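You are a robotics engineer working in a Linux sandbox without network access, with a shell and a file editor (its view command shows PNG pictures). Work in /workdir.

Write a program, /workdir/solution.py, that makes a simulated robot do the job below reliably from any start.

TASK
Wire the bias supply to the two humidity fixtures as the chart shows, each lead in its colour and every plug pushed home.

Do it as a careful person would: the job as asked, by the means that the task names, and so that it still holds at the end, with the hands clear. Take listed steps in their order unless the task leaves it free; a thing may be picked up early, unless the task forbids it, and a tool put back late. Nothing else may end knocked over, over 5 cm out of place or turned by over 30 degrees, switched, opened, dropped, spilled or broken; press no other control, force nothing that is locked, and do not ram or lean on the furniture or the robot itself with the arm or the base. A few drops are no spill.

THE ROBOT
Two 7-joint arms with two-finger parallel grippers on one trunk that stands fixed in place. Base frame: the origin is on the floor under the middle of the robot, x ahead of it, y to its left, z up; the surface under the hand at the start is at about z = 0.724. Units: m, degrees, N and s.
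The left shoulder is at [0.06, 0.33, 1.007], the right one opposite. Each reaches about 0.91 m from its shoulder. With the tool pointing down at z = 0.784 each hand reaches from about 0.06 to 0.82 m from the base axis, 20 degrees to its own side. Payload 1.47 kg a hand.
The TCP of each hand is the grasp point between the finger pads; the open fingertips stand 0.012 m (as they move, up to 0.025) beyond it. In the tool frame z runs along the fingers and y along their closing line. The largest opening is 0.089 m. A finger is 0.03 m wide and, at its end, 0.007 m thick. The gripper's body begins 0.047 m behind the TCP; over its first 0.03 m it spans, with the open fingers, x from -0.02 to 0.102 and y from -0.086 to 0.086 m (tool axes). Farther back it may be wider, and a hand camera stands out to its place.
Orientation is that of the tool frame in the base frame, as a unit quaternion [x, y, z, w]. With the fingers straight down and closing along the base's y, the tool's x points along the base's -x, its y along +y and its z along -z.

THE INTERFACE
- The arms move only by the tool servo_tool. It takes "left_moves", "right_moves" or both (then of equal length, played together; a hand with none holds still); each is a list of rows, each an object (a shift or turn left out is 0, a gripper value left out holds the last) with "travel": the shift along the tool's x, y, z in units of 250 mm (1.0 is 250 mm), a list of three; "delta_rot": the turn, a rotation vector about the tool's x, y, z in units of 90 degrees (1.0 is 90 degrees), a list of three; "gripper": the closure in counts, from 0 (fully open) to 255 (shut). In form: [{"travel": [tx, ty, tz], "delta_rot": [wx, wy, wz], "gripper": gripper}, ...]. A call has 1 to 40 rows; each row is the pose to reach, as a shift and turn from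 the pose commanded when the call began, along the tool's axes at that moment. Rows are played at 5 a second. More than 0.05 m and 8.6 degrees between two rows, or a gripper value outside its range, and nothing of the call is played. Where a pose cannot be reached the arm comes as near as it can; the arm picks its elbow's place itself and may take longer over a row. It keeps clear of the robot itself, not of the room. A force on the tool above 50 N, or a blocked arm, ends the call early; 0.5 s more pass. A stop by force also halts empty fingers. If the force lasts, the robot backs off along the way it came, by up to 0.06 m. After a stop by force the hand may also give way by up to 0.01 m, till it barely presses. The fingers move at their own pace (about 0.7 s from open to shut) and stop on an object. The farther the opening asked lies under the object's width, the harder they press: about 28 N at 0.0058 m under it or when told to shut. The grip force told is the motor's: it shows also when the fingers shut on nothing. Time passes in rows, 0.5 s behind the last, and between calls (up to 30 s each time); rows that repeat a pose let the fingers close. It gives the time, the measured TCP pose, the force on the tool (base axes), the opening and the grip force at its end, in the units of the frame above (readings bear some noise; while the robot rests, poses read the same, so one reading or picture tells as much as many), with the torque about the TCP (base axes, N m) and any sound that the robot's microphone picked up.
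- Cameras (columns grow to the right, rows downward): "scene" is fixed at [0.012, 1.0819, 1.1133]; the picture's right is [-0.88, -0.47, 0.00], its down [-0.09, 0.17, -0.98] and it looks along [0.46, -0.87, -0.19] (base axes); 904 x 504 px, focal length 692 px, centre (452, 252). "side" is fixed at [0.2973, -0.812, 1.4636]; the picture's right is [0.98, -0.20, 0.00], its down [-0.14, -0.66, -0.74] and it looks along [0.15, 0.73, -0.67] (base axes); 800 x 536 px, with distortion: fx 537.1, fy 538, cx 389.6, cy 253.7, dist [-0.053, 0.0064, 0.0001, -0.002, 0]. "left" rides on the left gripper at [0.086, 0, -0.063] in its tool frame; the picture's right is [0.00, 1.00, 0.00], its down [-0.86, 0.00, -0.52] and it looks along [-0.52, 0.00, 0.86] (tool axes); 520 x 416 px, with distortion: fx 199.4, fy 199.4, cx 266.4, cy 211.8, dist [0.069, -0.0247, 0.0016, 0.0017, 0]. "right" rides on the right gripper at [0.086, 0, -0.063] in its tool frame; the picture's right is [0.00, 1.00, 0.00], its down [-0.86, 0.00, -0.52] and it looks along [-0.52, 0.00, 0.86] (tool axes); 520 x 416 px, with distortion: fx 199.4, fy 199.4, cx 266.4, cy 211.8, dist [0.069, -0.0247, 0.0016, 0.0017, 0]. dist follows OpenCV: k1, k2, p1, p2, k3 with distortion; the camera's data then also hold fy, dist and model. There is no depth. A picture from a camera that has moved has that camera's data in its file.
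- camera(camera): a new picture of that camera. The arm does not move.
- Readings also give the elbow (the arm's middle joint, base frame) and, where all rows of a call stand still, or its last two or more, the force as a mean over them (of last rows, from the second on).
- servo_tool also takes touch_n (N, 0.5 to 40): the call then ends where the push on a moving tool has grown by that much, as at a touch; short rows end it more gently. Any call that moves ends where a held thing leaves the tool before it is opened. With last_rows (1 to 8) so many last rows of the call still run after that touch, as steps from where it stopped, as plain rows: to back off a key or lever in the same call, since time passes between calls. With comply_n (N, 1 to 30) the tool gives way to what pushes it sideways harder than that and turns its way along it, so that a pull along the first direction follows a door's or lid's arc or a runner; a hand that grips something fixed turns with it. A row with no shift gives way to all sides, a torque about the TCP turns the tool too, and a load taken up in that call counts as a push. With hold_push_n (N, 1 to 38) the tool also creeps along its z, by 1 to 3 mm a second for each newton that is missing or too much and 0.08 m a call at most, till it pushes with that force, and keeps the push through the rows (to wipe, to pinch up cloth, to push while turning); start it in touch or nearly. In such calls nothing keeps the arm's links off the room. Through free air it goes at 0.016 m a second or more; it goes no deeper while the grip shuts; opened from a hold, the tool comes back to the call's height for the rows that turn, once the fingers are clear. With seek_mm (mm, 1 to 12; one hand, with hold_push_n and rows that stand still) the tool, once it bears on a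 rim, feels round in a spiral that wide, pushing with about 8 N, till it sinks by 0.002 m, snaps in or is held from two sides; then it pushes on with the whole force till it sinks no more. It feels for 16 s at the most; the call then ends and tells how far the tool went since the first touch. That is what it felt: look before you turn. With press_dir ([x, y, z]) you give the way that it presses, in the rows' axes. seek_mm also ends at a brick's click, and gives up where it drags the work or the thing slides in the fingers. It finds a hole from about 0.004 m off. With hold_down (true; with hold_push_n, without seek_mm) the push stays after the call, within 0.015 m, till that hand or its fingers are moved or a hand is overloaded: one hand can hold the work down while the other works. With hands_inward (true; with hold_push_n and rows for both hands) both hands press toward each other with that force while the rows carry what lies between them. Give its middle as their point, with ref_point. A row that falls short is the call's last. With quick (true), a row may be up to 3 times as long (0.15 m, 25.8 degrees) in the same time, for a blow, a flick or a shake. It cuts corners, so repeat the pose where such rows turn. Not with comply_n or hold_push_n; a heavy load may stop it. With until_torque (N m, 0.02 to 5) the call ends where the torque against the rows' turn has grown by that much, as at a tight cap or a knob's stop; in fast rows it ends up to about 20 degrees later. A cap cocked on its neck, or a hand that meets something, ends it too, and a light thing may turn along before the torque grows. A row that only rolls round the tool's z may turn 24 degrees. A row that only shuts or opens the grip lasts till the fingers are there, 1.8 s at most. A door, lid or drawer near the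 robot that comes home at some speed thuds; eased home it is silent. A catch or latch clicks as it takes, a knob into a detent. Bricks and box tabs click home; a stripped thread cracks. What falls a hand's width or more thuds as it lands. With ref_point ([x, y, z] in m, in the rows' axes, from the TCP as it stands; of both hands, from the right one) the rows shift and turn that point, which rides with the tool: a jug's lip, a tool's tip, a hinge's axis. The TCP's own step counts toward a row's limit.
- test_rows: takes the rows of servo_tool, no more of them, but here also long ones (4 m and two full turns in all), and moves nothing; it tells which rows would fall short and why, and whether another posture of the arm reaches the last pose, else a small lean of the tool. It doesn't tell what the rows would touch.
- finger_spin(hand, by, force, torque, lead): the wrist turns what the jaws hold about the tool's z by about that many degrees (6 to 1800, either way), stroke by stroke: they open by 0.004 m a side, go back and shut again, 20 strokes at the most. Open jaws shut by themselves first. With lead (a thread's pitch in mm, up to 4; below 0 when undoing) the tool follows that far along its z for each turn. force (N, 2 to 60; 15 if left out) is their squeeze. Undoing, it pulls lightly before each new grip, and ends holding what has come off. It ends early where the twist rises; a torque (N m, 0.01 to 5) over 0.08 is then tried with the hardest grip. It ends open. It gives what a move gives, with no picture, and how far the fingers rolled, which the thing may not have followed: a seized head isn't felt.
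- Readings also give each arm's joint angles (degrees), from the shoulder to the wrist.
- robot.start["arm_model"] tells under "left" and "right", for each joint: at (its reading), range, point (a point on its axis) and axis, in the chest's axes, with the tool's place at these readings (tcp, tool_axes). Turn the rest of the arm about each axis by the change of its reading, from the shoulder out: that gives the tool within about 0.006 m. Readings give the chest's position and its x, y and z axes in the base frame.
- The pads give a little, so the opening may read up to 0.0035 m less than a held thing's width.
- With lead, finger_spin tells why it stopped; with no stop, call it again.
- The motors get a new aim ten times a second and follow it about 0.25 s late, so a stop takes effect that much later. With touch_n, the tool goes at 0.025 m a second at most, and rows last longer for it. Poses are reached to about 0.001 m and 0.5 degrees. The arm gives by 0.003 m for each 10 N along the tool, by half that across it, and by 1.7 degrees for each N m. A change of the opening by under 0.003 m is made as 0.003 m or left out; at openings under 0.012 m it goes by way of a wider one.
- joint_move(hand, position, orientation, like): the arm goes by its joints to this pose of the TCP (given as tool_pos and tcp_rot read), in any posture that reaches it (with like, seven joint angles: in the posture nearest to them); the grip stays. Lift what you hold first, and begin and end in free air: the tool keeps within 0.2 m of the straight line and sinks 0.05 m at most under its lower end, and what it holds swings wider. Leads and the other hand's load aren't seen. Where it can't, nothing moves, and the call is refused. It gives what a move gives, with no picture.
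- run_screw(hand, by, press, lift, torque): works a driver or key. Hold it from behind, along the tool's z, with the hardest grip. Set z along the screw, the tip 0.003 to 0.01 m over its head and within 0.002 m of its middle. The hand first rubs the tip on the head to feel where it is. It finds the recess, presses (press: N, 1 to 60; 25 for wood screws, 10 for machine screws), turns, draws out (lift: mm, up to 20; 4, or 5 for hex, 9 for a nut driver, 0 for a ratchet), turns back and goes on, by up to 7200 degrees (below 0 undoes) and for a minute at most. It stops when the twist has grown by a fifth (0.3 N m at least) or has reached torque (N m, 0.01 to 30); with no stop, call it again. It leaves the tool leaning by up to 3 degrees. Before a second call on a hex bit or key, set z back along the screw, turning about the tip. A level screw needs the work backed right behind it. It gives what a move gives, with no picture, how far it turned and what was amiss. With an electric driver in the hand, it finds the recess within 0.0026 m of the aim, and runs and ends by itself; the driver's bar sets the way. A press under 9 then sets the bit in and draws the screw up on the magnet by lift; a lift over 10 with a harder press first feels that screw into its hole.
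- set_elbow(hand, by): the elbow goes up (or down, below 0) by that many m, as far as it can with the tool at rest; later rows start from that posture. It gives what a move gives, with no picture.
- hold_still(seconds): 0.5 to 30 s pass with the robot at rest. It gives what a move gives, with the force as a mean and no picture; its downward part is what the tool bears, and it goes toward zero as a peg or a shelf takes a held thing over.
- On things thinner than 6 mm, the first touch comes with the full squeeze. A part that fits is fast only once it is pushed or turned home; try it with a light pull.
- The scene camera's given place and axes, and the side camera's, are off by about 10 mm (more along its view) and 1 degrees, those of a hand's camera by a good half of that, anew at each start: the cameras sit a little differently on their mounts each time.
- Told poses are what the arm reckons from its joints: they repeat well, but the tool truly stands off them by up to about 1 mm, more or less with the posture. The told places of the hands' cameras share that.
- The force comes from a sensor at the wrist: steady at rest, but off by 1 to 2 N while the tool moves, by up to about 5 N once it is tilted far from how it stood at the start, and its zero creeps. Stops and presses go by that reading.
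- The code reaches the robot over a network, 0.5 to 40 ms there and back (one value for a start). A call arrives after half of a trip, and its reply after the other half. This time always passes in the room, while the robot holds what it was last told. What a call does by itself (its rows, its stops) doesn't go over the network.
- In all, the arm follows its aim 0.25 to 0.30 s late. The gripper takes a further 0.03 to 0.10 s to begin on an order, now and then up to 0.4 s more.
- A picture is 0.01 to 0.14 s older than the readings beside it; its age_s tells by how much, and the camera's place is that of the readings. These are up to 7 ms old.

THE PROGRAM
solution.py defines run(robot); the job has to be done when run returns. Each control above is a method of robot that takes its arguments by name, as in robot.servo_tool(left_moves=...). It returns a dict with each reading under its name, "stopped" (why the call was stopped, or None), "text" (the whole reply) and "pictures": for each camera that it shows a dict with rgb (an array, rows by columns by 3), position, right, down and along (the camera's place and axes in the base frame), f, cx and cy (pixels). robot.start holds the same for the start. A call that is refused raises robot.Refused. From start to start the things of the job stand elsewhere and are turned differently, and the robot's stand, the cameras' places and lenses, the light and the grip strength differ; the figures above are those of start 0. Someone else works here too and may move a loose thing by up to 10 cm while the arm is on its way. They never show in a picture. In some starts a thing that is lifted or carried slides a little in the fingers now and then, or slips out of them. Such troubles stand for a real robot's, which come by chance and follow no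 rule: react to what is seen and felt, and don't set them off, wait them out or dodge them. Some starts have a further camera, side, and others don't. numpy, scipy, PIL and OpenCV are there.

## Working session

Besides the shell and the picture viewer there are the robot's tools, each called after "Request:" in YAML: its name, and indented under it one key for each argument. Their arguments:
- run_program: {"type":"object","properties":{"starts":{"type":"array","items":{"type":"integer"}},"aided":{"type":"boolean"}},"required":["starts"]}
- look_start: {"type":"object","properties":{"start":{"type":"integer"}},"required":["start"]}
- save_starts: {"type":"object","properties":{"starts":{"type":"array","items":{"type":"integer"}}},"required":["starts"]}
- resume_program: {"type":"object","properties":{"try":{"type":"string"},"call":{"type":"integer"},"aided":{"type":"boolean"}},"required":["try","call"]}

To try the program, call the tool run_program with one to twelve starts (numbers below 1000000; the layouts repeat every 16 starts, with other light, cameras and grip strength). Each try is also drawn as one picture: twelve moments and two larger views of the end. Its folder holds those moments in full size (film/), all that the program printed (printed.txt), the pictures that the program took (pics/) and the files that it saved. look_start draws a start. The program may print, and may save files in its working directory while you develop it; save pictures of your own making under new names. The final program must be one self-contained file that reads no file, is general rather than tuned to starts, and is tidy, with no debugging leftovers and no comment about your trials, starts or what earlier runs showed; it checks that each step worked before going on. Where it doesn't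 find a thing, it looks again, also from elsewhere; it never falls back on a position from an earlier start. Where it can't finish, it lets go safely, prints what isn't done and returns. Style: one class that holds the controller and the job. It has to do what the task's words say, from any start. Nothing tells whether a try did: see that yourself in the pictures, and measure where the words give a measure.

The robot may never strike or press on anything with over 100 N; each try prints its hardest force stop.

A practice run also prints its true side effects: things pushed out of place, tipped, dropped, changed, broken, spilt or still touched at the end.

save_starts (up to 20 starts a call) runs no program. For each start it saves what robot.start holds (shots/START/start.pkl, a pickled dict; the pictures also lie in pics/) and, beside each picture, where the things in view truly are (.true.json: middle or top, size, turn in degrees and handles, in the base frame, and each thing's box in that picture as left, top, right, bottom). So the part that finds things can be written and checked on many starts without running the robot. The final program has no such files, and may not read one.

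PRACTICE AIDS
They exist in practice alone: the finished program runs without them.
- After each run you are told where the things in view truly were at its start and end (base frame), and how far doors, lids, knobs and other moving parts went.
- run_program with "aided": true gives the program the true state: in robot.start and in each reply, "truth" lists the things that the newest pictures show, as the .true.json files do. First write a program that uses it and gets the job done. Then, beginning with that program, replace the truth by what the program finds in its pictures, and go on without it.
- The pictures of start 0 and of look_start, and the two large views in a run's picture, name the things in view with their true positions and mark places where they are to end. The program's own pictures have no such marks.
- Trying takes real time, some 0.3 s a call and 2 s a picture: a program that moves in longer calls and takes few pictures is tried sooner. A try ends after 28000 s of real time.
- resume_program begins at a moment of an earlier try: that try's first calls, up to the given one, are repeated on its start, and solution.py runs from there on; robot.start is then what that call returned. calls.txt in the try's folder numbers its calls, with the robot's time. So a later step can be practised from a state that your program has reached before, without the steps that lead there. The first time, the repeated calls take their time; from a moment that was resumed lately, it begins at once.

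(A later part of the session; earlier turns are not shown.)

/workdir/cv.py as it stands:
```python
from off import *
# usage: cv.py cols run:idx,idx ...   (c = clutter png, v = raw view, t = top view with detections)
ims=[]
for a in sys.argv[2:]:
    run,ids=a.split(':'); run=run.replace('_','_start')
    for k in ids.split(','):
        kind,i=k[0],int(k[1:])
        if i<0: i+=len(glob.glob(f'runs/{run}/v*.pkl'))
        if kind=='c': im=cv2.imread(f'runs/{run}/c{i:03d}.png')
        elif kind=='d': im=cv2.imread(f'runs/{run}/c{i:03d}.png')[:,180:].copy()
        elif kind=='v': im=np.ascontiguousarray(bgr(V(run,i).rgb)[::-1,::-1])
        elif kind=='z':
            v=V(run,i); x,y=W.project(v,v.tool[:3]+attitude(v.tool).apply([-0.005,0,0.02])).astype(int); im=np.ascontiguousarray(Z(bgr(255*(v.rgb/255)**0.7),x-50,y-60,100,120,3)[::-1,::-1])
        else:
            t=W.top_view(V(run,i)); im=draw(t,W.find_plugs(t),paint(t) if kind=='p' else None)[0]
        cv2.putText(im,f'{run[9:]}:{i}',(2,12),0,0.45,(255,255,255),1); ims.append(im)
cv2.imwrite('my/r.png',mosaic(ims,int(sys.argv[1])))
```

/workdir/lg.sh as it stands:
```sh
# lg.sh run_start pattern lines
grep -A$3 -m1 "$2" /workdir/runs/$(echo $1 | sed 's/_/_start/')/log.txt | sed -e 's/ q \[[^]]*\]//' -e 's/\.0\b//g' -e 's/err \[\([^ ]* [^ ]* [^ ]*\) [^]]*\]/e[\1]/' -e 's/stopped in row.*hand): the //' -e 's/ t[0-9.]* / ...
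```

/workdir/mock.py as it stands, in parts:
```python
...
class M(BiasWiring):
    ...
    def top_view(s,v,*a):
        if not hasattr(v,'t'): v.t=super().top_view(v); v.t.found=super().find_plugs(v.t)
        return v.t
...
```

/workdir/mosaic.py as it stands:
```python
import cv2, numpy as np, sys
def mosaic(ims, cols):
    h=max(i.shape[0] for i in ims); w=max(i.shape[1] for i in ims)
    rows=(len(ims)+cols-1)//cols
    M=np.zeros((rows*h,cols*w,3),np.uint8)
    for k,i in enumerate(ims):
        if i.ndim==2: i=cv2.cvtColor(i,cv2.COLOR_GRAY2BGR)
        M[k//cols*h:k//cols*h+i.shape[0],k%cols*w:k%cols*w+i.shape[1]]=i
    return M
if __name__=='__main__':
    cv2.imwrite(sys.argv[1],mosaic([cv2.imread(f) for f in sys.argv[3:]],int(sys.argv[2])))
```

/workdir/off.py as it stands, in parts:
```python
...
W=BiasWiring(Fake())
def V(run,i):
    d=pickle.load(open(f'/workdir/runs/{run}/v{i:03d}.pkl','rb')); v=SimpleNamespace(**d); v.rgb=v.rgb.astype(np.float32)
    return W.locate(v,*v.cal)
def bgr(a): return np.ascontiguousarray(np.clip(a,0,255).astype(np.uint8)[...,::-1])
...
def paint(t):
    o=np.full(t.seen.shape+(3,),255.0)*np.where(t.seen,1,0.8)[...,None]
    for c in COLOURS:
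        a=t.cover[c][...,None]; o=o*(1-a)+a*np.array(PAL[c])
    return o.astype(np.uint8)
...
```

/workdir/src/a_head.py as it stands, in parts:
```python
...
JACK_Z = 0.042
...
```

Request:
run_program:
  starts: [20,22,26,27,28,29,30,31,32,39,40,41]

```text
start 20: the program ran to its end; ended at 1204 s after 645 calls; force stops 0; side effects: none; picture: runs/010_start20/film.png
truly, at the start (base frame, m): red test lead middle [0.346, 0.328, 0.731]; red banana plug middle [0.467, 0.317, 0.734], turned -109.0 degrees; red banana plug middle [0.448, 0.264, 0.734], turned -109.0 degrees; black test lead middle [0.397, 0.03, 0.731]; black banana plug middle [0.502, 0.1, 0.734], turned -69.0 degrees; black banana plug middle [0.522, 0.048, 0.734], turned -69.0 degrees; yellow test lead middle [0.354, 0.174, 0.731]; yellow banana plug middle [0.476, 0.197, 0.734], turned -92.0 degrees; yellow banana plug middle [0.474, 0.141, 0.734], turned -93.0 degrees; blue test lead middle [0.458, -0.045, 0.731]; blue banana plug middle [0.569, 0.006, 0.734], turned -79.0 degrees; blue banana plug middle [0.579, -0.049, 0.734], turned -79.0 degrees; yellow test lead middle [0.419, -0.385, 0.731]; yellow banana plug middle [0.511, -0.306, 0.734], turned -62.0 degrees; yellow banana plug middle [0.535, -0.357, 0.734], turned -58.0 degrees; blue test lead middle [0.51, -0.362, 0.731]
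truly, at the end (base frame, m): red test lead middle [0.51, 0.143, 0.75]; red banana plug middle [0.603, 0.246, 0.77], turned -83.0 degrees; red banana plug middle [0.627, 0.054, 0.77], turned -83.0 degrees; black test lead middle [0.508, 0.101, 0.745]; black banana plug middle [0.607, 0.21, 0.77], turned -83.0 degrees; black banana plug middle [0.631, 0.019, 0.77], turned -83.0 degrees; yellow test lead middle [0.534, 0.032, 0.75]; yellow banana plug middle [0.611, 0.174, 0.77], turned -83.0 degrees; yellow banana plug middle [0.644, -0.089, 0.77], turned -83.0 degrees; blue test lead middle [0.542, -0.004, 0.749]; blue banana plug middle [0.616, 0.139, 0.77], turned -83.0 degrees; blue banana plug middle [0.649, -0.124, 0.77], turned -83.0 degrees; yellow test lead middle [0.561, -0.159, 0.754]; yellow banana plug middle [0.635, -0.017, 0.77], turned -83.0 degrees; yellow banana plug middle [0.668, -0.28, 0.77], turned -83.0 degrees; blue test lead middle [0.556, -0.2, 0.752]

start 22: the program ran to its end; ended at 683 s after 388 calls; force stops 0; side effects: none; picture: runs/010_start22/film.png
truly, at the start (base frame, m): red test lead middle [0.484, 0.283, 0.73]; red banana plug middle [0.6, 0.249, 0.733], turned -120.0 degrees; red banana plug middle [0.573, 0.201, 0.733], turned -120.0 degrees; black test lead middle [0.409, 0.048, 0.73]; black banana plug middle [0.536, 0.032, 0.733], turned -109.0 degrees; black banana plug middle [0.517, -0.02, 0.733], turned -109.0 degrees; yellow test lead middle [0.474, 0.079, 0.73]; yellow banana plug middle [0.592, 0.116, 0.733], turned -85.0 degrees; yellow banana plug middle [0.597, 0.061, 0.733], turned -85.0 degrees; blue test lead middle [0.44, -0.053, 0.73]; blue banana plug middle [0.56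, -0.068, 0.733], turned -111.0 degrees; blue banana plug middle [0.54, -0.121, 0.733], turned -111.0 degrees; yellow test lead middle [0.302, -0.341, 0.73]; yellow banana plug middle [0.422, -0.36, 0.733], turned -113.0 degrees; yellow banana plug middle [0.4, -0.412, 0.733], turned -113.0 degrees; blue test lead middle [0.338, -0.242, 0.73]
truly, at the end (base frame, m): red test lead middle [0.535, 0.07, 0.75]; red banana plug middle [0.662, 0.146, 0.769], turned -103.0 degrees; red banana plug middle [0.619, -0.042, 0.769], turned -103.0 degrees; black test lead middle [0.522, 0.042, 0.745]; black banana plug middle [0.654, 0.111, 0.769], turned -103.0 degrees; black banana plug middle [0.61, -0.077, 0.769], turned -103.0 degrees; yellow test lead middle [0.529, -0.027, 0.751]; yellow banana plug middle [0.646, 0.076, 0.769], turned -103.0 degrees; yellow banana plug middle [0.587, -0.183, 0.769], turned -95.0 degrees; blue test lead middle [0.519, -0.067, 0.751]; blue banana plug middle [0.638, 0.041, 0.769], turned -103.0 degrees; blue banana plug middle [0.579, -0.218, 0.769], turned -103.0 degrees; yellow test lead middle [0.484, -0.221, 0.752]; yellow banana plug middle [0.603, -0.113, 0.769], turned -103.0 degrees; yellow banana plug middle [0.544, -0.371, 0.769], turned -103.0 degrees; blue test lead middle [0.468, -0.255, 0.748]

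start 26: the program ran to its end; ended at 615 s after 374 calls; force stops 0; side effects: none; picture: runs/010_start26/film.png
truly, at the start (base frame, m): red test lead middle [0.394, 0.204, 0.716]; red banana plug middle [0.507, 0.247, 0.72], turned -83.0 degrees; red banana plug middle [0.515, 0.191, 0.72], turned -83.0 degrees; black test lead middle [0.42, 0.012, 0.716]; black banana plug middle [0.547, 0.007, 0.72], turned -103.0 degrees; black banana plug middle [0.532, -0.047, 0.72], turned -105.0 degrees; yellow test lead middle [0.41, 0.099, 0.716]; yellow banana plug middle [0.53, 0.134, 0.72], turned -82.0 degrees; yellow banana plug middle [0.53, 0.078, 0.72], turned -91.0 degrees; blue test lead middle [0.346, -0.087, 0.716]; blue banana plug middle [0.467, -0.082, 0.72], turned -101.0 degrees; blue banana plug middle [0.456, -0.137, 0.72], turned -101.0 degrees; yellow test lead middle [0.286, -0.41, 0.716]; yellow banana plug middle [0.401, -0.401, 0.72], turned -99.0 degrees; yellow banana plug middle [0.402, -0.455, 0.72], turned -101.0 degrees; blue test lead middle [0.335, -0.34, 0.716]
truly, at the end (base frame, m): red test lead middle [0.489, 0.059, 0.737]; red banana plug middle [0.61, 0.138, 0.756], turned -99.0 degrees; red banana plug middle [0.579, -0.053, 0.756], turned -99.0 degrees; black test lead middle [0.477, 0.025, 0.732]; black banana plug middle [0.604, 0.102, 0.756], turned -99.0 degrees; black banana plug middle [0.573, -0.088, 0.756], turned -99.0 degrees; yellow test lead middle [0.482, -0.049, 0.736]; yellow banana plug middle [0.598, 0.067, 0.756], turned -99.0 degrees; yellow banana plug middle [0.556, -0.195, 0.756], turned -99.0 degrees; blue test lead middle [0.481, -0.084, 0.736]; blue banana plug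 middle [0.592, 0.031, 0.756], turned -99.0 degrees; blue banana plug middle [0.549, -0.23, 0.756], turned -100.0 degrees; yellow test lead middle [0.455, -0.24, 0.74]; yellow banana plug middle [0.567, -0.124, 0.756], turned -99.0 degrees; yellow banana plug middle [0.525, -0.385, 0.756], turned -99.0 degrees; blue test lead middle [0.441, -0.274, 0.735]

start 27: the program ran to its end; ended at 800 s after 445 calls; force stops 0; side effects: none; picture: runs/010_start27/film.png
truly, at the start (base frame, m): red test lead middle [0.31, 0.314, 0.729]; red banana plug middle [0.431, 0.306, 0.733], turned -107.0 degrees; red banana plug middle [0.414, 0.252, 0.733], turned -107.0 degrees; black test lead middle [0.346, -0.008, 0.729]; black banana plug middle [0.448, 0.069, 0.733], turned -66.0 degrees; black banana plug middle [0.471, 0.018, 0.733], turned -66.0 degrees; yellow test lead middle [0.333, 0.147, 0.729]; yellow banana plug middle [0.446, 0.198, 0.733], turned -79.0 degrees; yellow banana plug middle [0.457, 0.143, 0.733], turned -79.0 degrees; blue test lead middle [0.394, -0.081, 0.729]; blue banana plug middle [0.503, -0.029, 0.733], turned -78.0 degrees; blue banana plug middle [0.515, -0.083, 0.733], turned -78.0 degrees; yellow test lead middle [0.445, -0.397, 0.73]; yellow banana plug middle [0.534, -0.315, 0.733], turned -65.0 degrees; yellow banana plug middle [0.561, -0.365, 0.733], turned -65.0 degrees; blue test lead middle [0.441, -0.237, 0.729]
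truly, at the end (base frame, m): red test lead middle [0.457, 0.125, 0.746]; red banana plug middle [0.545, 0.238, 0.769], turned -80.0 degrees; red banana plug middle [0.577, 0.047, 0.769], turned -81.0 degrees; black test lead middle [0.457, 0.083, 0.747]; black banana plug middle [0.551, 0.202, 0.769], turned -81.0 degrees; black banana plug middle [0.583, 0.012, 0.769], turned -81.0 degrees; yellow test lead middle [0.484, 0.02, 0.751]; yellow banana plug middle [0.557, 0.167, 0.769], turned -80.0 degrees; yellow banana plug middle [0.601, -0.095, 0.769], turned -81.0 degrees; blue test lead middle [0.494, -0.015, 0.749]; blue banana plug middle [0.562, 0.131, 0.769], turned -80.0 degrees; blue banana plug middle [0.607, -0.13, 0.769], turned -81.0 degrees; yellow test lead middle [0.522, -0.163, 0.756]; yellow banana plug middle [0.589, -0.024, 0.769], turned -80.0 degrees; yellow banana plug middle [0.632, -0.285, 0.769], turned -80.0 degrees; blue test lead middle [0.518, -0.206, 0.746]

start 28: the program ran to its end; ended at 742 s after 422 calls; force stops 0; side effects: none; picture: runs/010_start28/film.png
truly, at the start (base frame, m): red test lead middle [0.44, 0.354, 0.717]; red banana plug middle [0.56, 0.336, 0.72], turned -112.0 degrees; red banana plug middle [0.539, 0.284, 0.72], turned -112.0 degrees; black test lead middle [0.383, 0.066, 0.718]; black banana plug middle [0.507, 0.093, 0.72], turned -90.0 degrees; black banana plug middle [0.507, 0.036, 0.72], turned -93.0 degrees; yellow test lead middle [0.396, 0.126, 0.717]; yellow banana plug middle [0.493, 0.204, 0.72], turned -64.0 degrees; yellow banana plug middle [0.517, 0.154, 0.72], turned -67.0 degrees; blue test lead middle [0.426, -0.079, 0.717]; blue banana plug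 middle [0.528, -0.012, 0.72], turned -70.0 degrees; blue banana plug middle [0.546, -0.065, 0.72], turned -70.0 degrees; yellow test lead middle [0.478, -0.384, 0.718]; yellow banana plug middle [0.578, -0.316, 0.72], turned -67.0 degrees; yellow banana plug middle [0.598, -0.368, 0.72], turned -72.0 degrees; blue test lead middle [0.468, -0.257, 0.717]
truly, at the end (base frame, m): red test lead middle [0.49, 0.123, 0.737]; red banana plug middle [0.582, 0.235, 0.756], turned -82.0 degrees; red banana plug middle [0.61, 0.044, 0.756], turned -82.0 degrees; black test lead middle [0.49, 0.086, 0.732]; black banana plug middle [0.587, 0.199, 0.756], turned -81.0 degrees; black banana plug middle [0.615, 0.009, 0.756], turned -82.0 degrees; yellow test lead middle [0.517, 0.019, 0.736]; yellow banana plug middle [0.592, 0.164, 0.756], turned -81.0 degrees; yellow banana plug middle [0.631, -0.098, 0.756], turned -82.0 degrees; blue test lead middle [0.526, -0.017, 0.736]; blue banana plug middle [0.597, 0.128, 0.756], turned -81.0 degrees; blue banana plug middle [0.636, -0.134, 0.756], turned -82.0 degrees; yellow test lead middle [0.573, -0.166, 0.753]; yellow banana plug middle [0.62, -0.027, 0.756], turned 109.0 degrees; yellow banana plug middle [0.66, -0.289, 0.756], turned 98.0 degrees; blue test lead middle [0.547, -0.209, 0.735]

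start 29: the program ran to its end; ended at 925 s after 517 calls; force stops 1, the hardest at 77 N; side effects: none; picture: runs/010_start29/film.png
truly, at the start (base frame, m): red test lead middle [0.376, 0.27, 0.727]; red banana plug middle [0.476, 0.34, 0.73], turned -69.0 degrees; red banana plug middle [0.496, 0.287, 0.73], turned -69.0 degrees; black test lead middle [0.386, -0.011, 0.726]; black banana plug middle [0.487, 0.066, 0.73], turned -65.0 degrees; black banana plug middle [0.51, 0.015, 0.73], turned -65.0 degrees; yellow test lead middle [0.439, 0.095, 0.726]; yellow banana plug middle [0.538, 0.17, 0.73], turned -66.0 degrees; yellow banana plug middle [0.56, 0.119, 0.73], turned -66.0 degrees; blue test lead middle [0.434, -0.107, 0.727]; blue banana plug middle [0.525, -0.026, 0.73], turned -62.0 degrees; blue banana plug middle [0.551, -0.076, 0.73], turned -59.0 degrees; yellow test lead middle [0.503, -0.439, 0.727]; yellow banana plug middle [0.569, -0.338, 0.73], turned -47.0 degrees; yellow banana plug middle [0.608, -0.379, 0.73], turned -47.0 degrees; blue test lead middle [0.5, -0.331, 0.726]
truly, at the end (base frame, m): red test lead middle [0.494, 0.111, 0.748]; red banana plug middle [0.573, 0.235, 0.766], turned -77.0 degrees; red banana plug middle [0.618, 0.048, 0.766], turned -77.0 degrees; black test lead middle [0.495, 0.079, 0.743]; black banana plug middle [0.582, 0.2, 0.766], turned -76.0 degrees; black banana plug middle [0.626, 0.013, 0.766], turned -77.0 degrees; yellow test lead middle [0.527, 0.015, 0.748]; yellow banana plug middle [0.59, 0.165, 0.766], turned -76.0 degrees; yellow banana plug middle [0.651, -0.093, 0.766], turned -77.0 degrees; blue test lead middle [0.54, -0.022, 0.748]; blue banana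 plug middle [0.598, 0.13, 0.766], turned -76.0 degrees; blue banana plug middle [0.659, -0.128, 0.766], turned -77.0 degrees; yellow test lead middle [0.577, -0.173, 0.751]; yellow banana plug middle [0.635, -0.023, 0.766], turned -77.0 degrees; yellow banana plug middle [0.695, -0.28, 0.766], turned -77.0 degrees; blue test lead middle [0.577, -0.212, 0.743]

start 30: the program ran to its end; ended at 666 s after 392 calls; force stops 0; side effects: none; picture: runs/010_start30/film.png
truly, at the start (base frame, m): red test lead middle [0.474, 0.348, 0.721]; red banana plug middle [0.589, 0.387, 0.724], turned -85.0 degrees; red banana plug middle [0.594, 0.331, 0.724], turned -85.0 degrees; black test lead middle [0.383, 0.138, 0.721]; black banana plug middle [0.509, 0.121, 0.724], turned -110.0 degrees; black banana plug middle [0.49, 0.069, 0.724], turned -110.0 degrees; yellow test lead middle [0.416, 0.211, 0.721]; yellow banana plug middle [0.537, 0.237, 0.724], turned -91.0 degrees; yellow banana plug middle [0.536, 0.181, 0.724], turned -91.0 degrees; blue test lead middle [0.403, 0.009, 0.721]; blue banana plug middle [0.523, 0.027, 0.724], turned -95.0 degrees; blue banana plug middle [0.518, -0.029, 0.724], turned -95.0 degrees; yellow test lead middle [0.318, -0.349, 0.721]; yellow banana plug middle [0.416, -0.28, 0.724], turned -68.0 degrees; yellow banana plug middle [0.437, -0.332, 0.724], turned -68.0 degrees; blue test lead middle [0.326, -0.169, 0.721]
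truly, at the end (base frame, m): red test lead middle [0.477, 0.163, 0.741]; red banana plug middle [0.588, 0.254, 0.76], turned -93.0 degrees; red banana plug middle [0.579, 0.062, 0.76], turned -93.0 degrees; black test lead middle [0.47, 0.127, 0.736]; black banana plug middle [0.587, 0.218, 0.76], turned -93.0 degrees; black banana plug middle [0.577, 0.026, 0.76], turned -93.0 degrees; yellow test lead middle [0.484, 0.055, 0.74]; yellow banana plug middle [0.585, 0.182, 0.76], turned -93.0 degrees; yellow banana plug middle [0.572, -0.082, 0.76], turned -93.0 degrees; blue test lead middle [0.484, 0.019, 0.739]; blue banana plug middle [0.582, 0.146, 0.76], turned -93.0 degrees; blue banana plug middle [0.569, -0.118, 0.76], turned -93.0 degrees; yellow test lead middle [0.478, -0.138, 0.741]; yellow banana plug middle [0.575, -0.01, 0.76], turned -93.0 degrees; yellow banana plug middle [0.562, -0.275, 0.76], turned -93.0 degrees; blue test lead middle [0.467, -0.177, 0.74]

start 31: the program ran to its end; ended at 965 s after 583 calls; force stops 0; side effects: none; picture: runs/010_start31/film.png
truly, at the start (base frame, m): red test lead middle [0.349, 0.084, 0.719]; red banana plug middle [0.467, 0.11, 0.722], turned -91.0 degrees; red banana plug middle [0.466, 0.053, 0.723], turned -91.0 degrees; black test lead middle [0.438, -0.042, 0.719]; black banana plug middle [0.564, -0.027, 0.722], turned -96.0 degrees; black banana plug middle [0.558, -0.083, 0.722], turned -96.0 degrees; yellow test lead middle [0.464, 0.037, 0.719]; yellow banana plug middle [0.573, 0.095, 0.722], turned -75.0 degrees; yellow banana plug middle [0.588, 0.041, 0.722], turned -75.0 degrees; blue test lead middle [0.426, -0.131, 0.719]; blue banana plug middle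 [0.547, -0.128, 0.722], turned -102.0 degrees; blue banana plug middle [0.536, -0.183, 0.722], turned -102.0 degrees; yellow test lead middle [0.395, -0.478, 0.719]; yellow banana plug middle [0.507, -0.436, 0.722], turned -83.0 degrees; yellow banana plug middle [0.515, -0.491, 0.722], turned -83.0 degrees; blue test lead middle [0.402, -0.361, 0.719]
truly, at the end (base frame, m): red test lead middle [0.532, 0.009, 0.741]; red banana plug middle [0.63, -0.093, 0.758], turned 85.0 degrees; red banana plug middle [0.645, 0.1, 0.758], turned 85.0 degrees; black test lead middle [0.523, -0.026, 0.735]; black banana plug middle [0.642, 0.064, 0.758], turned -94.0 degrees; black banana plug middle [0.627, -0.129, 0.758], turned -95.0 degrees; yellow test lead middle [0.535, -0.096, 0.736]; yellow banana plug middle [0.64, 0.028, 0.758], turned -94.0 degrees; yellow banana plug middle [0.619, -0.236, 0.758], turned -95.0 degrees; blue test lead middle [0.535, -0.133, 0.738]; blue banana plug middle [0.636, -0.008, 0.758], turned -94.0 degrees; blue banana plug middle [0.616, -0.272, 0.758], turned -95.0 degrees; yellow test lead middle [0.523, -0.29, 0.743]; yellow banana plug middle [0.625, -0.165, 0.758], turned -94.0 degrees; yellow banana plug middle [0.604, -0.429, 0.758], turned -95.0 degrees; blue test lead middle [0.512, -0.325, 0.737]

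start 32: the program ran to its end; ended at 1049 s after 580 calls; force stops 0; side effects: none; picture: runs/010_start32/film.png
truly, at the start (base frame, m): red test lead middle [0.512, 0.209, 0.715]; red banana plug middle [0.586, 0.306, 0.718], turned -51.0 degrees; red banana plug middle [0.621, 0.262, 0.718], turned -51.0 degrees; black test lead middle [0.489, 0.106, 0.716]; black banana plug middle [0.618, 0.098, 0.718], turned -99.0 degrees; black banana plug middle [0.597, 0.046, 0.718], turned -106.0 degrees; yellow test lead middle [0.469, 0.144, 0.717]; yellow banana plug middle [0.582, 0.188, 0.719], turned -74.0 degrees; yellow banana plug middle [0.593, 0.15, 0.718], turned -79.0 degrees; blue test lead middle [0.515, -0.031, 0.715]; blue banana plug middle [0.63, 0.009, 0.718], turned -85.0 degrees; blue banana plug middle [0.635, -0.047, 0.718], turned -85.0 degrees; yellow test lead middle [0.593, -0.377, 0.715]; yellow banana plug middle [0.692, -0.308, 0.718], turned -69.0 degrees; yellow banana plug middle [0.712, -0.361, 0.718], turned -69.0 degrees; blue test lead middle [0.507, -0.265, 0.715]
truly, at the end (base frame, m): red test lead middle [0.584, 0.137, 0.734]; red banana plug middle [0.676, 0.248, 0.754], turned -82.0 degrees; red banana plug middle [0.703, 0.057, 0.754], turned -82.0 degrees; black test lead middle [0.611, 0.123, 0.738]; black banana plug middle [0.681, 0.212, 0.754], turned -82.0 degrees; black banana plug middle [0.708, 0.021, 0.754], turned -82.0 degrees; yellow test lead middle [0.626, 0.027, 0.74]; yellow banana plug middle [0.687, 0.176, 0.755], turned 98.0 degrees; yellow banana plug middle [0.722, -0.086, 0.754], turned 98.0 degrees; blue test lead middle [0.619, -0.003, 0.733]; blue banana plug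 middle [0.692, 0.141, 0.754], turned -82.0 degrees; blue banana plug middle [0.727, -0.122, 0.754], turned -83.0 degrees; yellow test lead middle [0.64, -0.159, 0.739]; yellow banana plug middle [0.712, -0.015, 0.754], turned -82.0 degrees; yellow banana plug middle [0.748, -0.277, 0.754], turned -83.0 degrees; blue test lead middle [0.636, -0.196, 0.733]

start 39: the program ran to its end; ended at 731 s after 405 calls; force stops 0; side effects: none; picture: runs/010_start39/film.png
truly, at the start (base frame, m): red test lead middle [0.389, 0.204, 0.728]; red banana plug middle [0.504, 0.24, 0.731], turned -86.0 degrees; red banana plug middle [0.508, 0.184, 0.731], turned -86.0 degrees; black test lead middle [0.463, 0.074, 0.728]; black banana plug middle [0.586, 0.043, 0.731], turned -117.0 degrees; black banana plug middle [0.561, -0.007, 0.731], turned -117.0 degrees; yellow test lead middle [0.469, 0.204, 0.732]; yellow banana plug middle [0.576, 0.146, 0.731], turned -132.0 degrees; yellow banana plug middle [0.538, 0.104, 0.731], turned -132.0 degrees; blue test lead middle [0.393, -0.079, 0.728]; blue banana plug middle [0.513, -0.061, 0.731], turned -95.0 degrees; blue banana plug middle [0.508, -0.116, 0.731], turned -95.0 degrees; yellow test lead middle [0.382, -0.34, 0.728]; yellow banana plug middle [0.502, -0.354, 0.731], turned -110.0 degrees; yellow banana plug middle [0.483, -0.406, 0.731], turned -110.0 degrees; blue test lead middle [0.344, -0.226, 0.728]
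truly, at the end (base frame, m): red test lead middle [0.529, 0.089, 0.749]; red banana plug middle [0.652, 0.164, 0.767], turned -100.0 degrees; red banana plug middle [0.616, -0.025, 0.767], turned -101.0 degrees; black test lead middle [0.518, 0.055, 0.743]; black banana plug middle [0.646, 0.129, 0.767], turned -100.0 degrees; black banana plug middle [0.611, -0.061, 0.767], turned -101.0 degrees; yellow test lead middle [0.52, -0.02, 0.746]; yellow banana plug middle [0.639, 0.093, 0.767], turned -100.0 degrees; yellow banana plug middle [0.591, -0.167, 0.767], turned -101.0 degrees; blue test lead middle [0.519, -0.056, 0.747]; blue banana plug middle [0.633, 0.058, 0.767], turned -100.0 degrees; blue banana plug middle [0.585, -0.203, 0.767], turned -101.0 degrees; yellow test lead middle [0.491, -0.21, 0.749]; yellow banana plug middle [0.604, -0.097, 0.767], turned -100.0 degrees; yellow banana plug middle [0.557, -0.357, 0.767], turned -101.0 degrees; blue test lead middle [0.477, -0.243, 0.744]

start 40: the program ran to its end; ended at 820 s after 483 calls; force stops 0; side effects: none; picture: runs/010_start40/film.png
truly, at the start (base frame, m): red test lead middle [0.612, 0.275, 0.714]; red banana plug middle [0.732, 0.261, 0.717], turned -110.0 degrees; red banana plug middle [0.713, 0.209, 0.717], turned -110.0 degrees; black test lead middle [0.437, 0.046, 0.714]; black banana plug middle [0.559, 0.006, 0.717], turned -123.0 degrees; black banana plug middle [0.528, -0.041, 0.717], turned -123.0 degrees; yellow test lead middle [0.398, 0.139, 0.714]; yellow banana plug middle [0.517, 0.107, 0.717], turned -118.0 degrees; yellow banana plug middle [0.491, 0.058, 0.717], turned -118.0 degrees; blue test lead middle [0.404, -0.122,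 0.714]; blue banana plug middle [0.521, -0.088, 0.717], turned -88.0 degrees; blue banana plug middle [0.523, -0.144, 0.717], turned -91.0 degrees; yellow test lead middle [0.286, -0.38, 0.714]; yellow banana plug middle [0.403, -0.351, 0.717], turned -89.0 degrees; yellow banana plug middle [0.404, -0.407, 0.717], turned -89.0 degrees; blue test lead middle [0.327, -0.251, 0.714]
truly, at the end (base frame, m): red test lead middle [0.535, 0.059, 0.732]; red banana plug middle [0.659, 0.133, 0.753], turned -102.0 degrees; red banana plug middle [0.619, -0.055, 0.753], turned -102.0 degrees; black test lead middle [0.522, 0.025, 0.73]; black banana plug middle [0.652, 0.098, 0.753], turned -102.0 degrees; black banana plug middle [0.613, -0.091, 0.753], turned -102.0 degrees; yellow test lead middle [0.525, -0.048, 0.734]; yellow banana plug middle [0.645, 0.063, 0.753], turned -101.0 degrees; yellow banana plug middle [0.591, -0.197, 0.753], turned -102.0 degrees; blue test lead middle [0.519, -0.084, 0.736]; blue banana plug middle [0.636, 0.028, 0.753], turned -102.0 degrees; blue banana plug middle [0.584, -0.232, 0.753], turned -102.0 degrees; yellow test lead middle [0.489, -0.238, 0.734]; yellow banana plug middle [0.605, -0.126, 0.753], turned -101.0 degrees; yellow banana plug middle [0.552, -0.386, 0.753], turned -102.0 degrees; blue test lead middle [0.473, -0.273, 0.731]

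start 41: the program ran to its end; ended at 1103 s after 583 calls; force stops 0; side effects: none; picture: runs/010_start41/film.png
truly, at the start (base frame, m): red test lead middle [0.529, 0.209, 0.717]; red banana plug middle [0.628, 0.279, 0.721], turned -68.0 degrees; red banana plug middle [0.649, 0.227, 0.721], turned -68.0 degrees; black test lead middle [0.37, 0.005, 0.718]; black banana plug middle [0.511, 0.031, 0.721], turned -88.0 degrees; black banana plug middle [0.471, -0.015, 0.721], turned -75.0 degrees; yellow test lead middle [0.431, 0.211, 0.718]; yellow banana plug middle [0.538, 0.148, 0.721], turned -131.0 degrees; yellow banana plug middle [0.499, 0.108, 0.721], turned -134.0 degrees; blue test lead middle [0.366, -0.054, 0.718]; blue banana plug middle [0.486, -0.067, 0.721], turned -108.0 degrees; blue banana plug middle [0.468, -0.119, 0.721], turned -110.0 degrees; yellow test lead middle [0.247, -0.337, 0.717]; yellow banana plug middle [0.356, -0.283, 0.721], turned -77.0 degrees; yellow banana plug middle [0.368, -0.338, 0.721], turned -77.0 degrees; blue test lead middle [0.345, -0.275, 0.72]
truly, at the end (base frame, m): red test lead middle [0.505, 0.081, 0.737]; red banana plug middle [0.626, 0.161, 0.756], turned -99.0 degrees; red banana plug middle [0.596, -0.03, 0.757], turned -99.0 degrees; black test lead middle [0.495, 0.046, 0.733]; black banana plug middle [0.62, 0.125, 0.757], turned -99.0 degrees; black banana plug middle [0.591, -0.065, 0.757], turned -99.0 degrees; yellow test lead middle [0.5, -0.027, 0.735]; yellow banana plug middle [0.615, 0.09, 0.757], turned -99.0 degrees; yellow banana plug middle [0.574, -0.172, 0.757], turned -99.0 degrees; blue test lead middle [0.501, -0.058, 0.736]; blue banana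 plug middle [0.609, 0.054, 0.757], turned -99.0 degrees; blue banana plug middle [0.568, -0.207, 0.757], turned -99.0 degrees; yellow test lead middle [0.477, -0.215, 0.735]; yellow banana plug middle [0.585, -0.101, 0.757], turned -99.0 degrees; yellow banana plug middle [0.544, -0.362, 0.757], turned -99.0 degrees; blue test lead middle [0.468, -0.265, 0.736]
```

```bash
cd /workdir; python sm.py 010 | sed -e 's/stopped in row [0-9]* (\(.\)[a-z]* hand): the /\1 /g' -e 's/; the commanded[^>]*//g'
```

```text
== 010_start20
bla>A2 LOST:2:29 S30:A2(-130,187,14)c0 home LOST:2:38 HOIST <#165 pop> home S40:2(-164,145,-60)c0 home True
red>A1 S44:A1(-139,406,-26)c0 home S45:1(-180,309,-90)c0 pull S46:1(-187,334,-100)c0 pull S47:1(-188,352,-112)c0 pull S48:1(-183,376,-120)c0 PUTDOWN S49:1(-194,209,-56)c24 home True
yel>3 S55:B1(-151,-267,20)c190 pull S57:3(-171,-217,22)c179 pull S58:B1(-193,-316,-4)c1 home S59:3(-221,-198,100)c0 pull S60:3(-191,-311,112)c0 pull S61:3(-227,-331,148)c0 pull S62:3(-205,-350,154)c0 home True
blu>4 S63:B2(-79,-214,28)c0 pull S64:B2(-220,-296,36)c0 home S65:4(-140,-210,28)c25 PUTDOWN S66:4(-142,-207,32)c1 PUTDOWN S67:4(-142,-205,34)c0 PUTDOWN S68:4(-142,-202,36)c0 pull S69:4(-143,-198,42)c16 pull S70:4(-239,-242,102)c0 pull S71:4(-221,-261,98)c0 pull S72:4(-208,-279,94)c0 pull S73:4(-208,-305,98)c0 pull S74:4(-209,-330,110)c0 HOIST <#600 pop> home S76:4(-182,-123,80)c0 home True
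END 16 real 2194.585 1204.4 pulls 17 grip 28 outs 1
== 010_start22
yel>A3 S25:5(-53,225,24)c0 pull S27:A3(-75,275,28)c67 pull S28:5(-153,199,18)c20 pull S29:A3(-217,230,18)c0 home S30:5(-216,167,6)c0 home True
END 16 real 1304.100 682.8 pulls 6 grip 28 outs 1
== 010_start26
END 16 real 1017.805 614.7 pulls 4 grip 27 outs 1
== 010_start27
yel>3 S42:B1(-95,-277,12)c35 pull S43:B1(-207,-311,12)c0 home S45:3(-130,-198,34)c126 pull S46:3(-144,-206,32)c55 pull S47:3(-144,-205,32)c55 pull S48:3(-226,-255,86)c0 home True
END 16 real 1388.666 800.5 pulls 10 grip 27 outs 0
== 010_start28
yel>3 S40:B1(-81,-267,-6)c102 pull S42:3(-155,-254,4)c52 pull S43:B1(-253,-274,12)c0 PICKFAIL S44:3(-284,-294,12)c93 nopull home S46:B1(-195,-112,-116)c0 home True
END 16 real 1333.084 742.3 pulls 8 grip 28 outs 0
== 010_start29
red>7 S26:7(-50,-26,-10)c0 pull S27:7(-50,-26,-10)c0 pull S28:7(-50,-26,-10)c0 pull S29:B3(-71,-79,-18)c0 pull S30:7(-98,-22,-10)c124 S31:B3(-188,-59,-10)c0 home LOST:7:39 HOIST <#238 pop> home S40:7(-180,-105,76)c65 home True
yel>A3 S46:A3(-62,264,10)c12 pull S47:5(-66,210,12)c95 pull <#345 r force on the tool passed its limit at 77 N (the reading> S48:A3(-67,266,12)c36 pull S49:5(-163,220,-8)c238 pull S50:A3(-198,277,-6)c0 home S51:5(-211,202,-96)c39 home True
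bla>8 S55:8(-62,-355,8)c0 home S56:B4(-45,-407,-60)c0 pull S57:B4(-140,-368,-74)c0 pull S58:B4(-141,-334,-76)c0 pull S59:B4(-143,-303,-68)c0 home True
END 16 real 1621.578 925.1 pulls 14 grip 28 outs 0
== 010_start30
END 16 real 1258.165 665.9 pulls 7 grip 28 outs 0
== 010_start31
yel>A3 S25:5(-66,257,20)c0 pull S26:5(-127,226,36)c0 pull S27:5(-101,188,8)c0 pull S30:A3(-84,310,20)c0 home S31:5(-104,136,-14)c154 pull S32:5(-104,135,-14)c157 pull LOST:5:40 HOIST <#237 pop> home S42:5(-224,145,-62)c0 home True
red>A1 S44:1(-148,132,88)c1920 pull S45:1(-157,95,72)c117 pull S47:1(-175,85,46)c0 home LOST:A1:53 HOIST <#334 pop> home S55:A1(-247,253,94)c0 home True
bla>8 S63:B4(-184,-325,4)c5 missed stuck PUTDOWN S66:8(-200,-296,4)c28 pull S67:8(-227,-287,-4)c0 home S68:B4(-199,-363,-82)c0 home True
END 16 real 1805.993 965.4 pulls 13 grip 28 outs 0
== 010_start32
bla>A2 S24:2(-119,131,-22)c0 nopull home S25:A2(-84,185,-8)c0 home True
yel>A3 S29:5(-94,260,26)c30 pull S31:A3(-188,251,82)c0 home S32:5(-297,161,156)c0 pull S33:5(-266,190,136)c0 pull S34:5(-251,184,132)c0 pull S35:5(-243,178,130)c0 home True
blu>4 S38:B2(-124,-188,2)c0 home S39:4(-117,-121,58)c0 pull S40:4(-133,-147,56)c0 pull S41:4(-151,-171,54)c0 pull S42:4(-175,-192,60)c0 home True
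yel>3 S49:B1(-59,-289,12)c89 pull S51:B1(-196,-347,20)c0 home S52:3(-181,-262,58)c0 pull S53:3(-238,-259,110)c0 pull S54:3(-246,-264,118)c0 pull S55:3(-242,-294,122)c0 missed missed missed PUTDOWN S59:3(-194,-92,60)c0 pull S60:3(-209,-116,62)c0 missed home True
END 16 real 1763.850 1048.8 pulls 15 grip 28 outs 17
== 010_start39
yel>A3 S24:A3(-84,288,-32)c10 pull S26:A3(-124,332,-40)c0 missed home S28:5(-173,262,-68)c0 missed home True
END 16 real 1308.573 731.0 pulls 4 grip 28 outs 0
== 010_start40
red>A1 S22:1(27,403,-8)c0 pull S25:1(-73,352,-36)c0 pull S26:1(-106,366,-26)c0 home S28:A1(2,403,52)c0 pull S29:A1(-106,298,44)c0 missed home True
yel>3 S37:B1(-153,-262,12)c0 home S38:3(-152,-188,76)c0 pull S39:3(-166,-212,82)c0 pull S40:3(-182,-240,96)c0 pull S41:3(-199,-268,120)c0 missed home True
red>7 S43:7(-61,-19,2)c148 pull S45:B3(-112,-72,14)c10 pull S46:B3(-111,-71,14)c8 pull S47:7(-257,-102,-12)c0 missed home S49:B3(-201,-153,-52)c0 home True
END 16 real 1480.429 820.2 pulls 12 grip 28 outs 0
== 010_start41
yel>3 S22:B1(-188,-213,22)c81 nopull home S24:3(-190,-192,80)c205 pull S25:3(-240,-269,112)c0 pull S26:3(-243,-339,142)c18 pull S27:3(-193,-372,156)c56 missed home True
blu>4 LOST:B2:34 S35:4(-134,-119,46)c137 pull S36:4(-237,-220,66)c0 pull S37:4(-259,-248,72)c0 pull S38:4(-266,-279,88)c0 home S40:B2(-90,-182,-34)c102 pull S41:B2(-212,-122,-64)c0 home True
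blu>A4 S44:6(-125,18,-12)c0 pull S45:6(-144,27,-4)c0 home S46:A4(-108,81,8)c672 pull S47:A4(-162,40,22)c1206 pull S48:A4(-188,-1,20)c1440 pull S49:A4(-207,-27,20)c1592 PICKFAIL S50:A4(-203,-28,18)c1281 pull S51:A4(-220,-56,16)c1498 PICKFAIL S52:A4(-216,-54,14)c1508 pull S53:A4(-220,-63,8)c1663 PICKFAIL S54:A4(-217,-62,6)c1507 pull S55:A4(-217,-65,2)c1604 HOIST <#421 pop> home S57:A4(-178,75,32)c0 home True
END 16 real 2075.305 1103.4 pulls 17 grip 28 outs 3
```

```bash
cd /workdir && cp -r src src_v10; sh lg.sh 010_22 "SEEN 30" 16 120 | tail -12; sh lg.sh 010_29 "SEEN 47" 12 200; grep -h "seated" runs/010_start*/log.txt | awk '{print $4,$5}' | sort -k2 -n | head -12 | tr '\n' ';'; python - <<'E'
from off import *
ims=[]
for run in ('010_start22','010_start29'):
    n=len(glob.glob(f'runs/{run}/v*.pkl'))
    vs=sorted((V(run,i) for i in range(n-4,n)),key=lambda v:-v.tool[1])
    for v in vs:
        t=W.top_view(v,JACK_Z); x0=int((-0.075-t.corner[0])*1000)
        for im in (bgr(t.rgb*150),paint(t)): ims.append(cv2.resize(im[x0:x0+100,170:350][::-1,::-1],None,fx=2,fy=2,interpolation=cv2.INTER_CUBIC))
cv2.imwrite('my/r.png',mosaic(ims[0:8:2]+ims[1:8:2]+ims[8::2],4))
E
```

```text
  #196 r [-46 -18 130 0 0 0] e[-0 -1 -0.6] gap 12/28 F [-0.4, -0.5, -0.3]   
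  #197 r [-46.2 -17.9 70.3 0 0 0] e[-0.9 0.7 -0.6] gap 12/28 F [-0.1, -0.5, -0.1]   
  #198 r [-46.2 -17.9 62.3 0 0 0] e[-0.2 0.7 0.1] gap 12/27 F [-0.3, -0.8, -0.2]   
  #199 r [-24.2 -17.9 62.3 0 0 0] e[-5.1 0.4 -0.3] gap 12/28 F [-11.6, -4.4, 3.7]   
  #200 r [-18.2 -19.4 65.9 0 0.6 0] e[-6.8 1.1 -3.5] gap 12/27 F [-10.4, -0.4, -2.8]   
  #201 r [-12.2 -19.2 66.9 0 1.2 0] e[-11.4 1.3 -4.9] gap 12/28 F [-18.7, -3, -1.8]   
  #202 r [-6.2 -20.1 68.3 0 1.8 0] e[-12.7 2 -6.1] gap 12/28 F [-21.4, -3.3, -2.4] snap  
  #203 r [-18.9 -17.9 62.3 0 0 0] e[-0.1 -0.2 -0.2] gap 12/27 F [-0.4, -0.1, -3.1]   
PUSH home
  #204 r [-18.9 -17.9 62.3 0 0 0] e[0.1 -0.2 0.3] gap 20.9/0 F [-0.3, -0.6, -0.2]   
RESULT A3 True
CONNECT blue->A4 at [-63, 88] -10
SEEN 47 yellow->5 at [-66, 210] 12 crowd 95 cord 21
PULL ('right', -1, 0.12, '[-127.9 196.2 0 17]', '[-165 0]') 0.1
  #338 r [-127.9 196.2 80 17 0 0] e[0.5 -0 0.6] gap 20.8/0 F [0.3, -0.5, 0.4]   
  #339 r [-127.9 196.2 22 17 0 0] e[0.6 -0.1 2.3] gap 20.8/0 F [0.5, -0.6, 1]  force on the tool changed by as much as was asked; the  
  #340 r [-127.3 196.1 24.8 16.8 -0.1 0] e[0 0 -0.5] gap 20.8/0 F [0.6, -0.5, 0.7]   
  #341 r [-127.3 196.1 24.7 16.8 -0.1 0] e[0 0 -0.3] gap 3.1/28 F [0.5, -0.7, 0.5]   
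  #342 r [-127.3 196.1 32.7 16.8 -0.1 0] e[-0 -0.2 0.4] gap 3.1/28 F [0.5, -0.6, 0.1]   
  #343 r [-292.9 196.2 43 17 0 0] e[122.1 -1.6 0.1] gap 3.1/27 F [3.1, -1.3, 0.3]  force on the tool changed by as much as was asked; the  
  #344 r [-170.9 194.6 43.1 17.2 -0 -0.1] e[0 0.9 0.2] gap 21.3/0 F [2.9, -0.4, 0.4]   
  #345 r [-335.1 -401.9 235.4 -58.3 0 0] e[174.4 567.6 -116] gap 60.8/0 F [5.4, 0.9, -2]  force on the tool passed its limit at 77 N (the reading 
  #346 rest right -1
  #347 l [-66.6 264.7 150 0 -20 0] e[0.6 -0 -0.3] gap 88.9/0 F [0.8, 0.6, 0.5]   
  #349 view 48 left
B4 0.45;B4 0.45;B4 0.47;B4 0.48;B4 0.51;B4 0.54;B4 0.54;B4 0.55;B4 0.56;B4 0.56;8 0.58;8 0.58;
```

View /workdir/my/r.png

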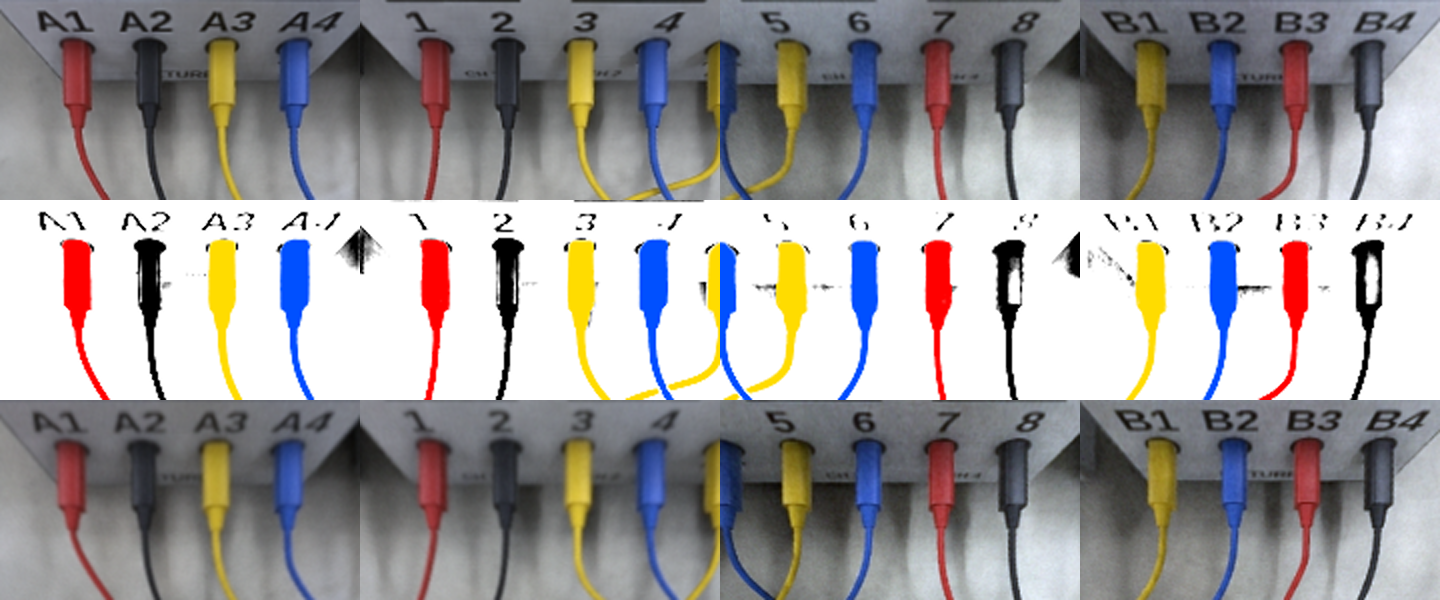

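```bash
cd /workdir && grep -A1 -E "view (24|25|33|34) " runs/010_start20/log.txt | grep found | cut -c1-200; python cv.py 3 010_29:t47,t35 010_20:t24,t33 010_31:t48 010_41:t48
```

```text
  found [('d', -143, -44, 24, 1.58), ('w', -154, 231, -10, 1.61), ('w', -144, 286, -10, 1.6), ('k', -130, 187, 14, 1.62)]
  found [('k', -129, 187, 14, 1.58)]
  found [('d', -143, -44, 24, 1.58), ('d', -163, 356, -26, 1.56), ('w', -154, 231, -8, 1.61), ('w', -145, 287, -8, 1.3)]
  found []
```

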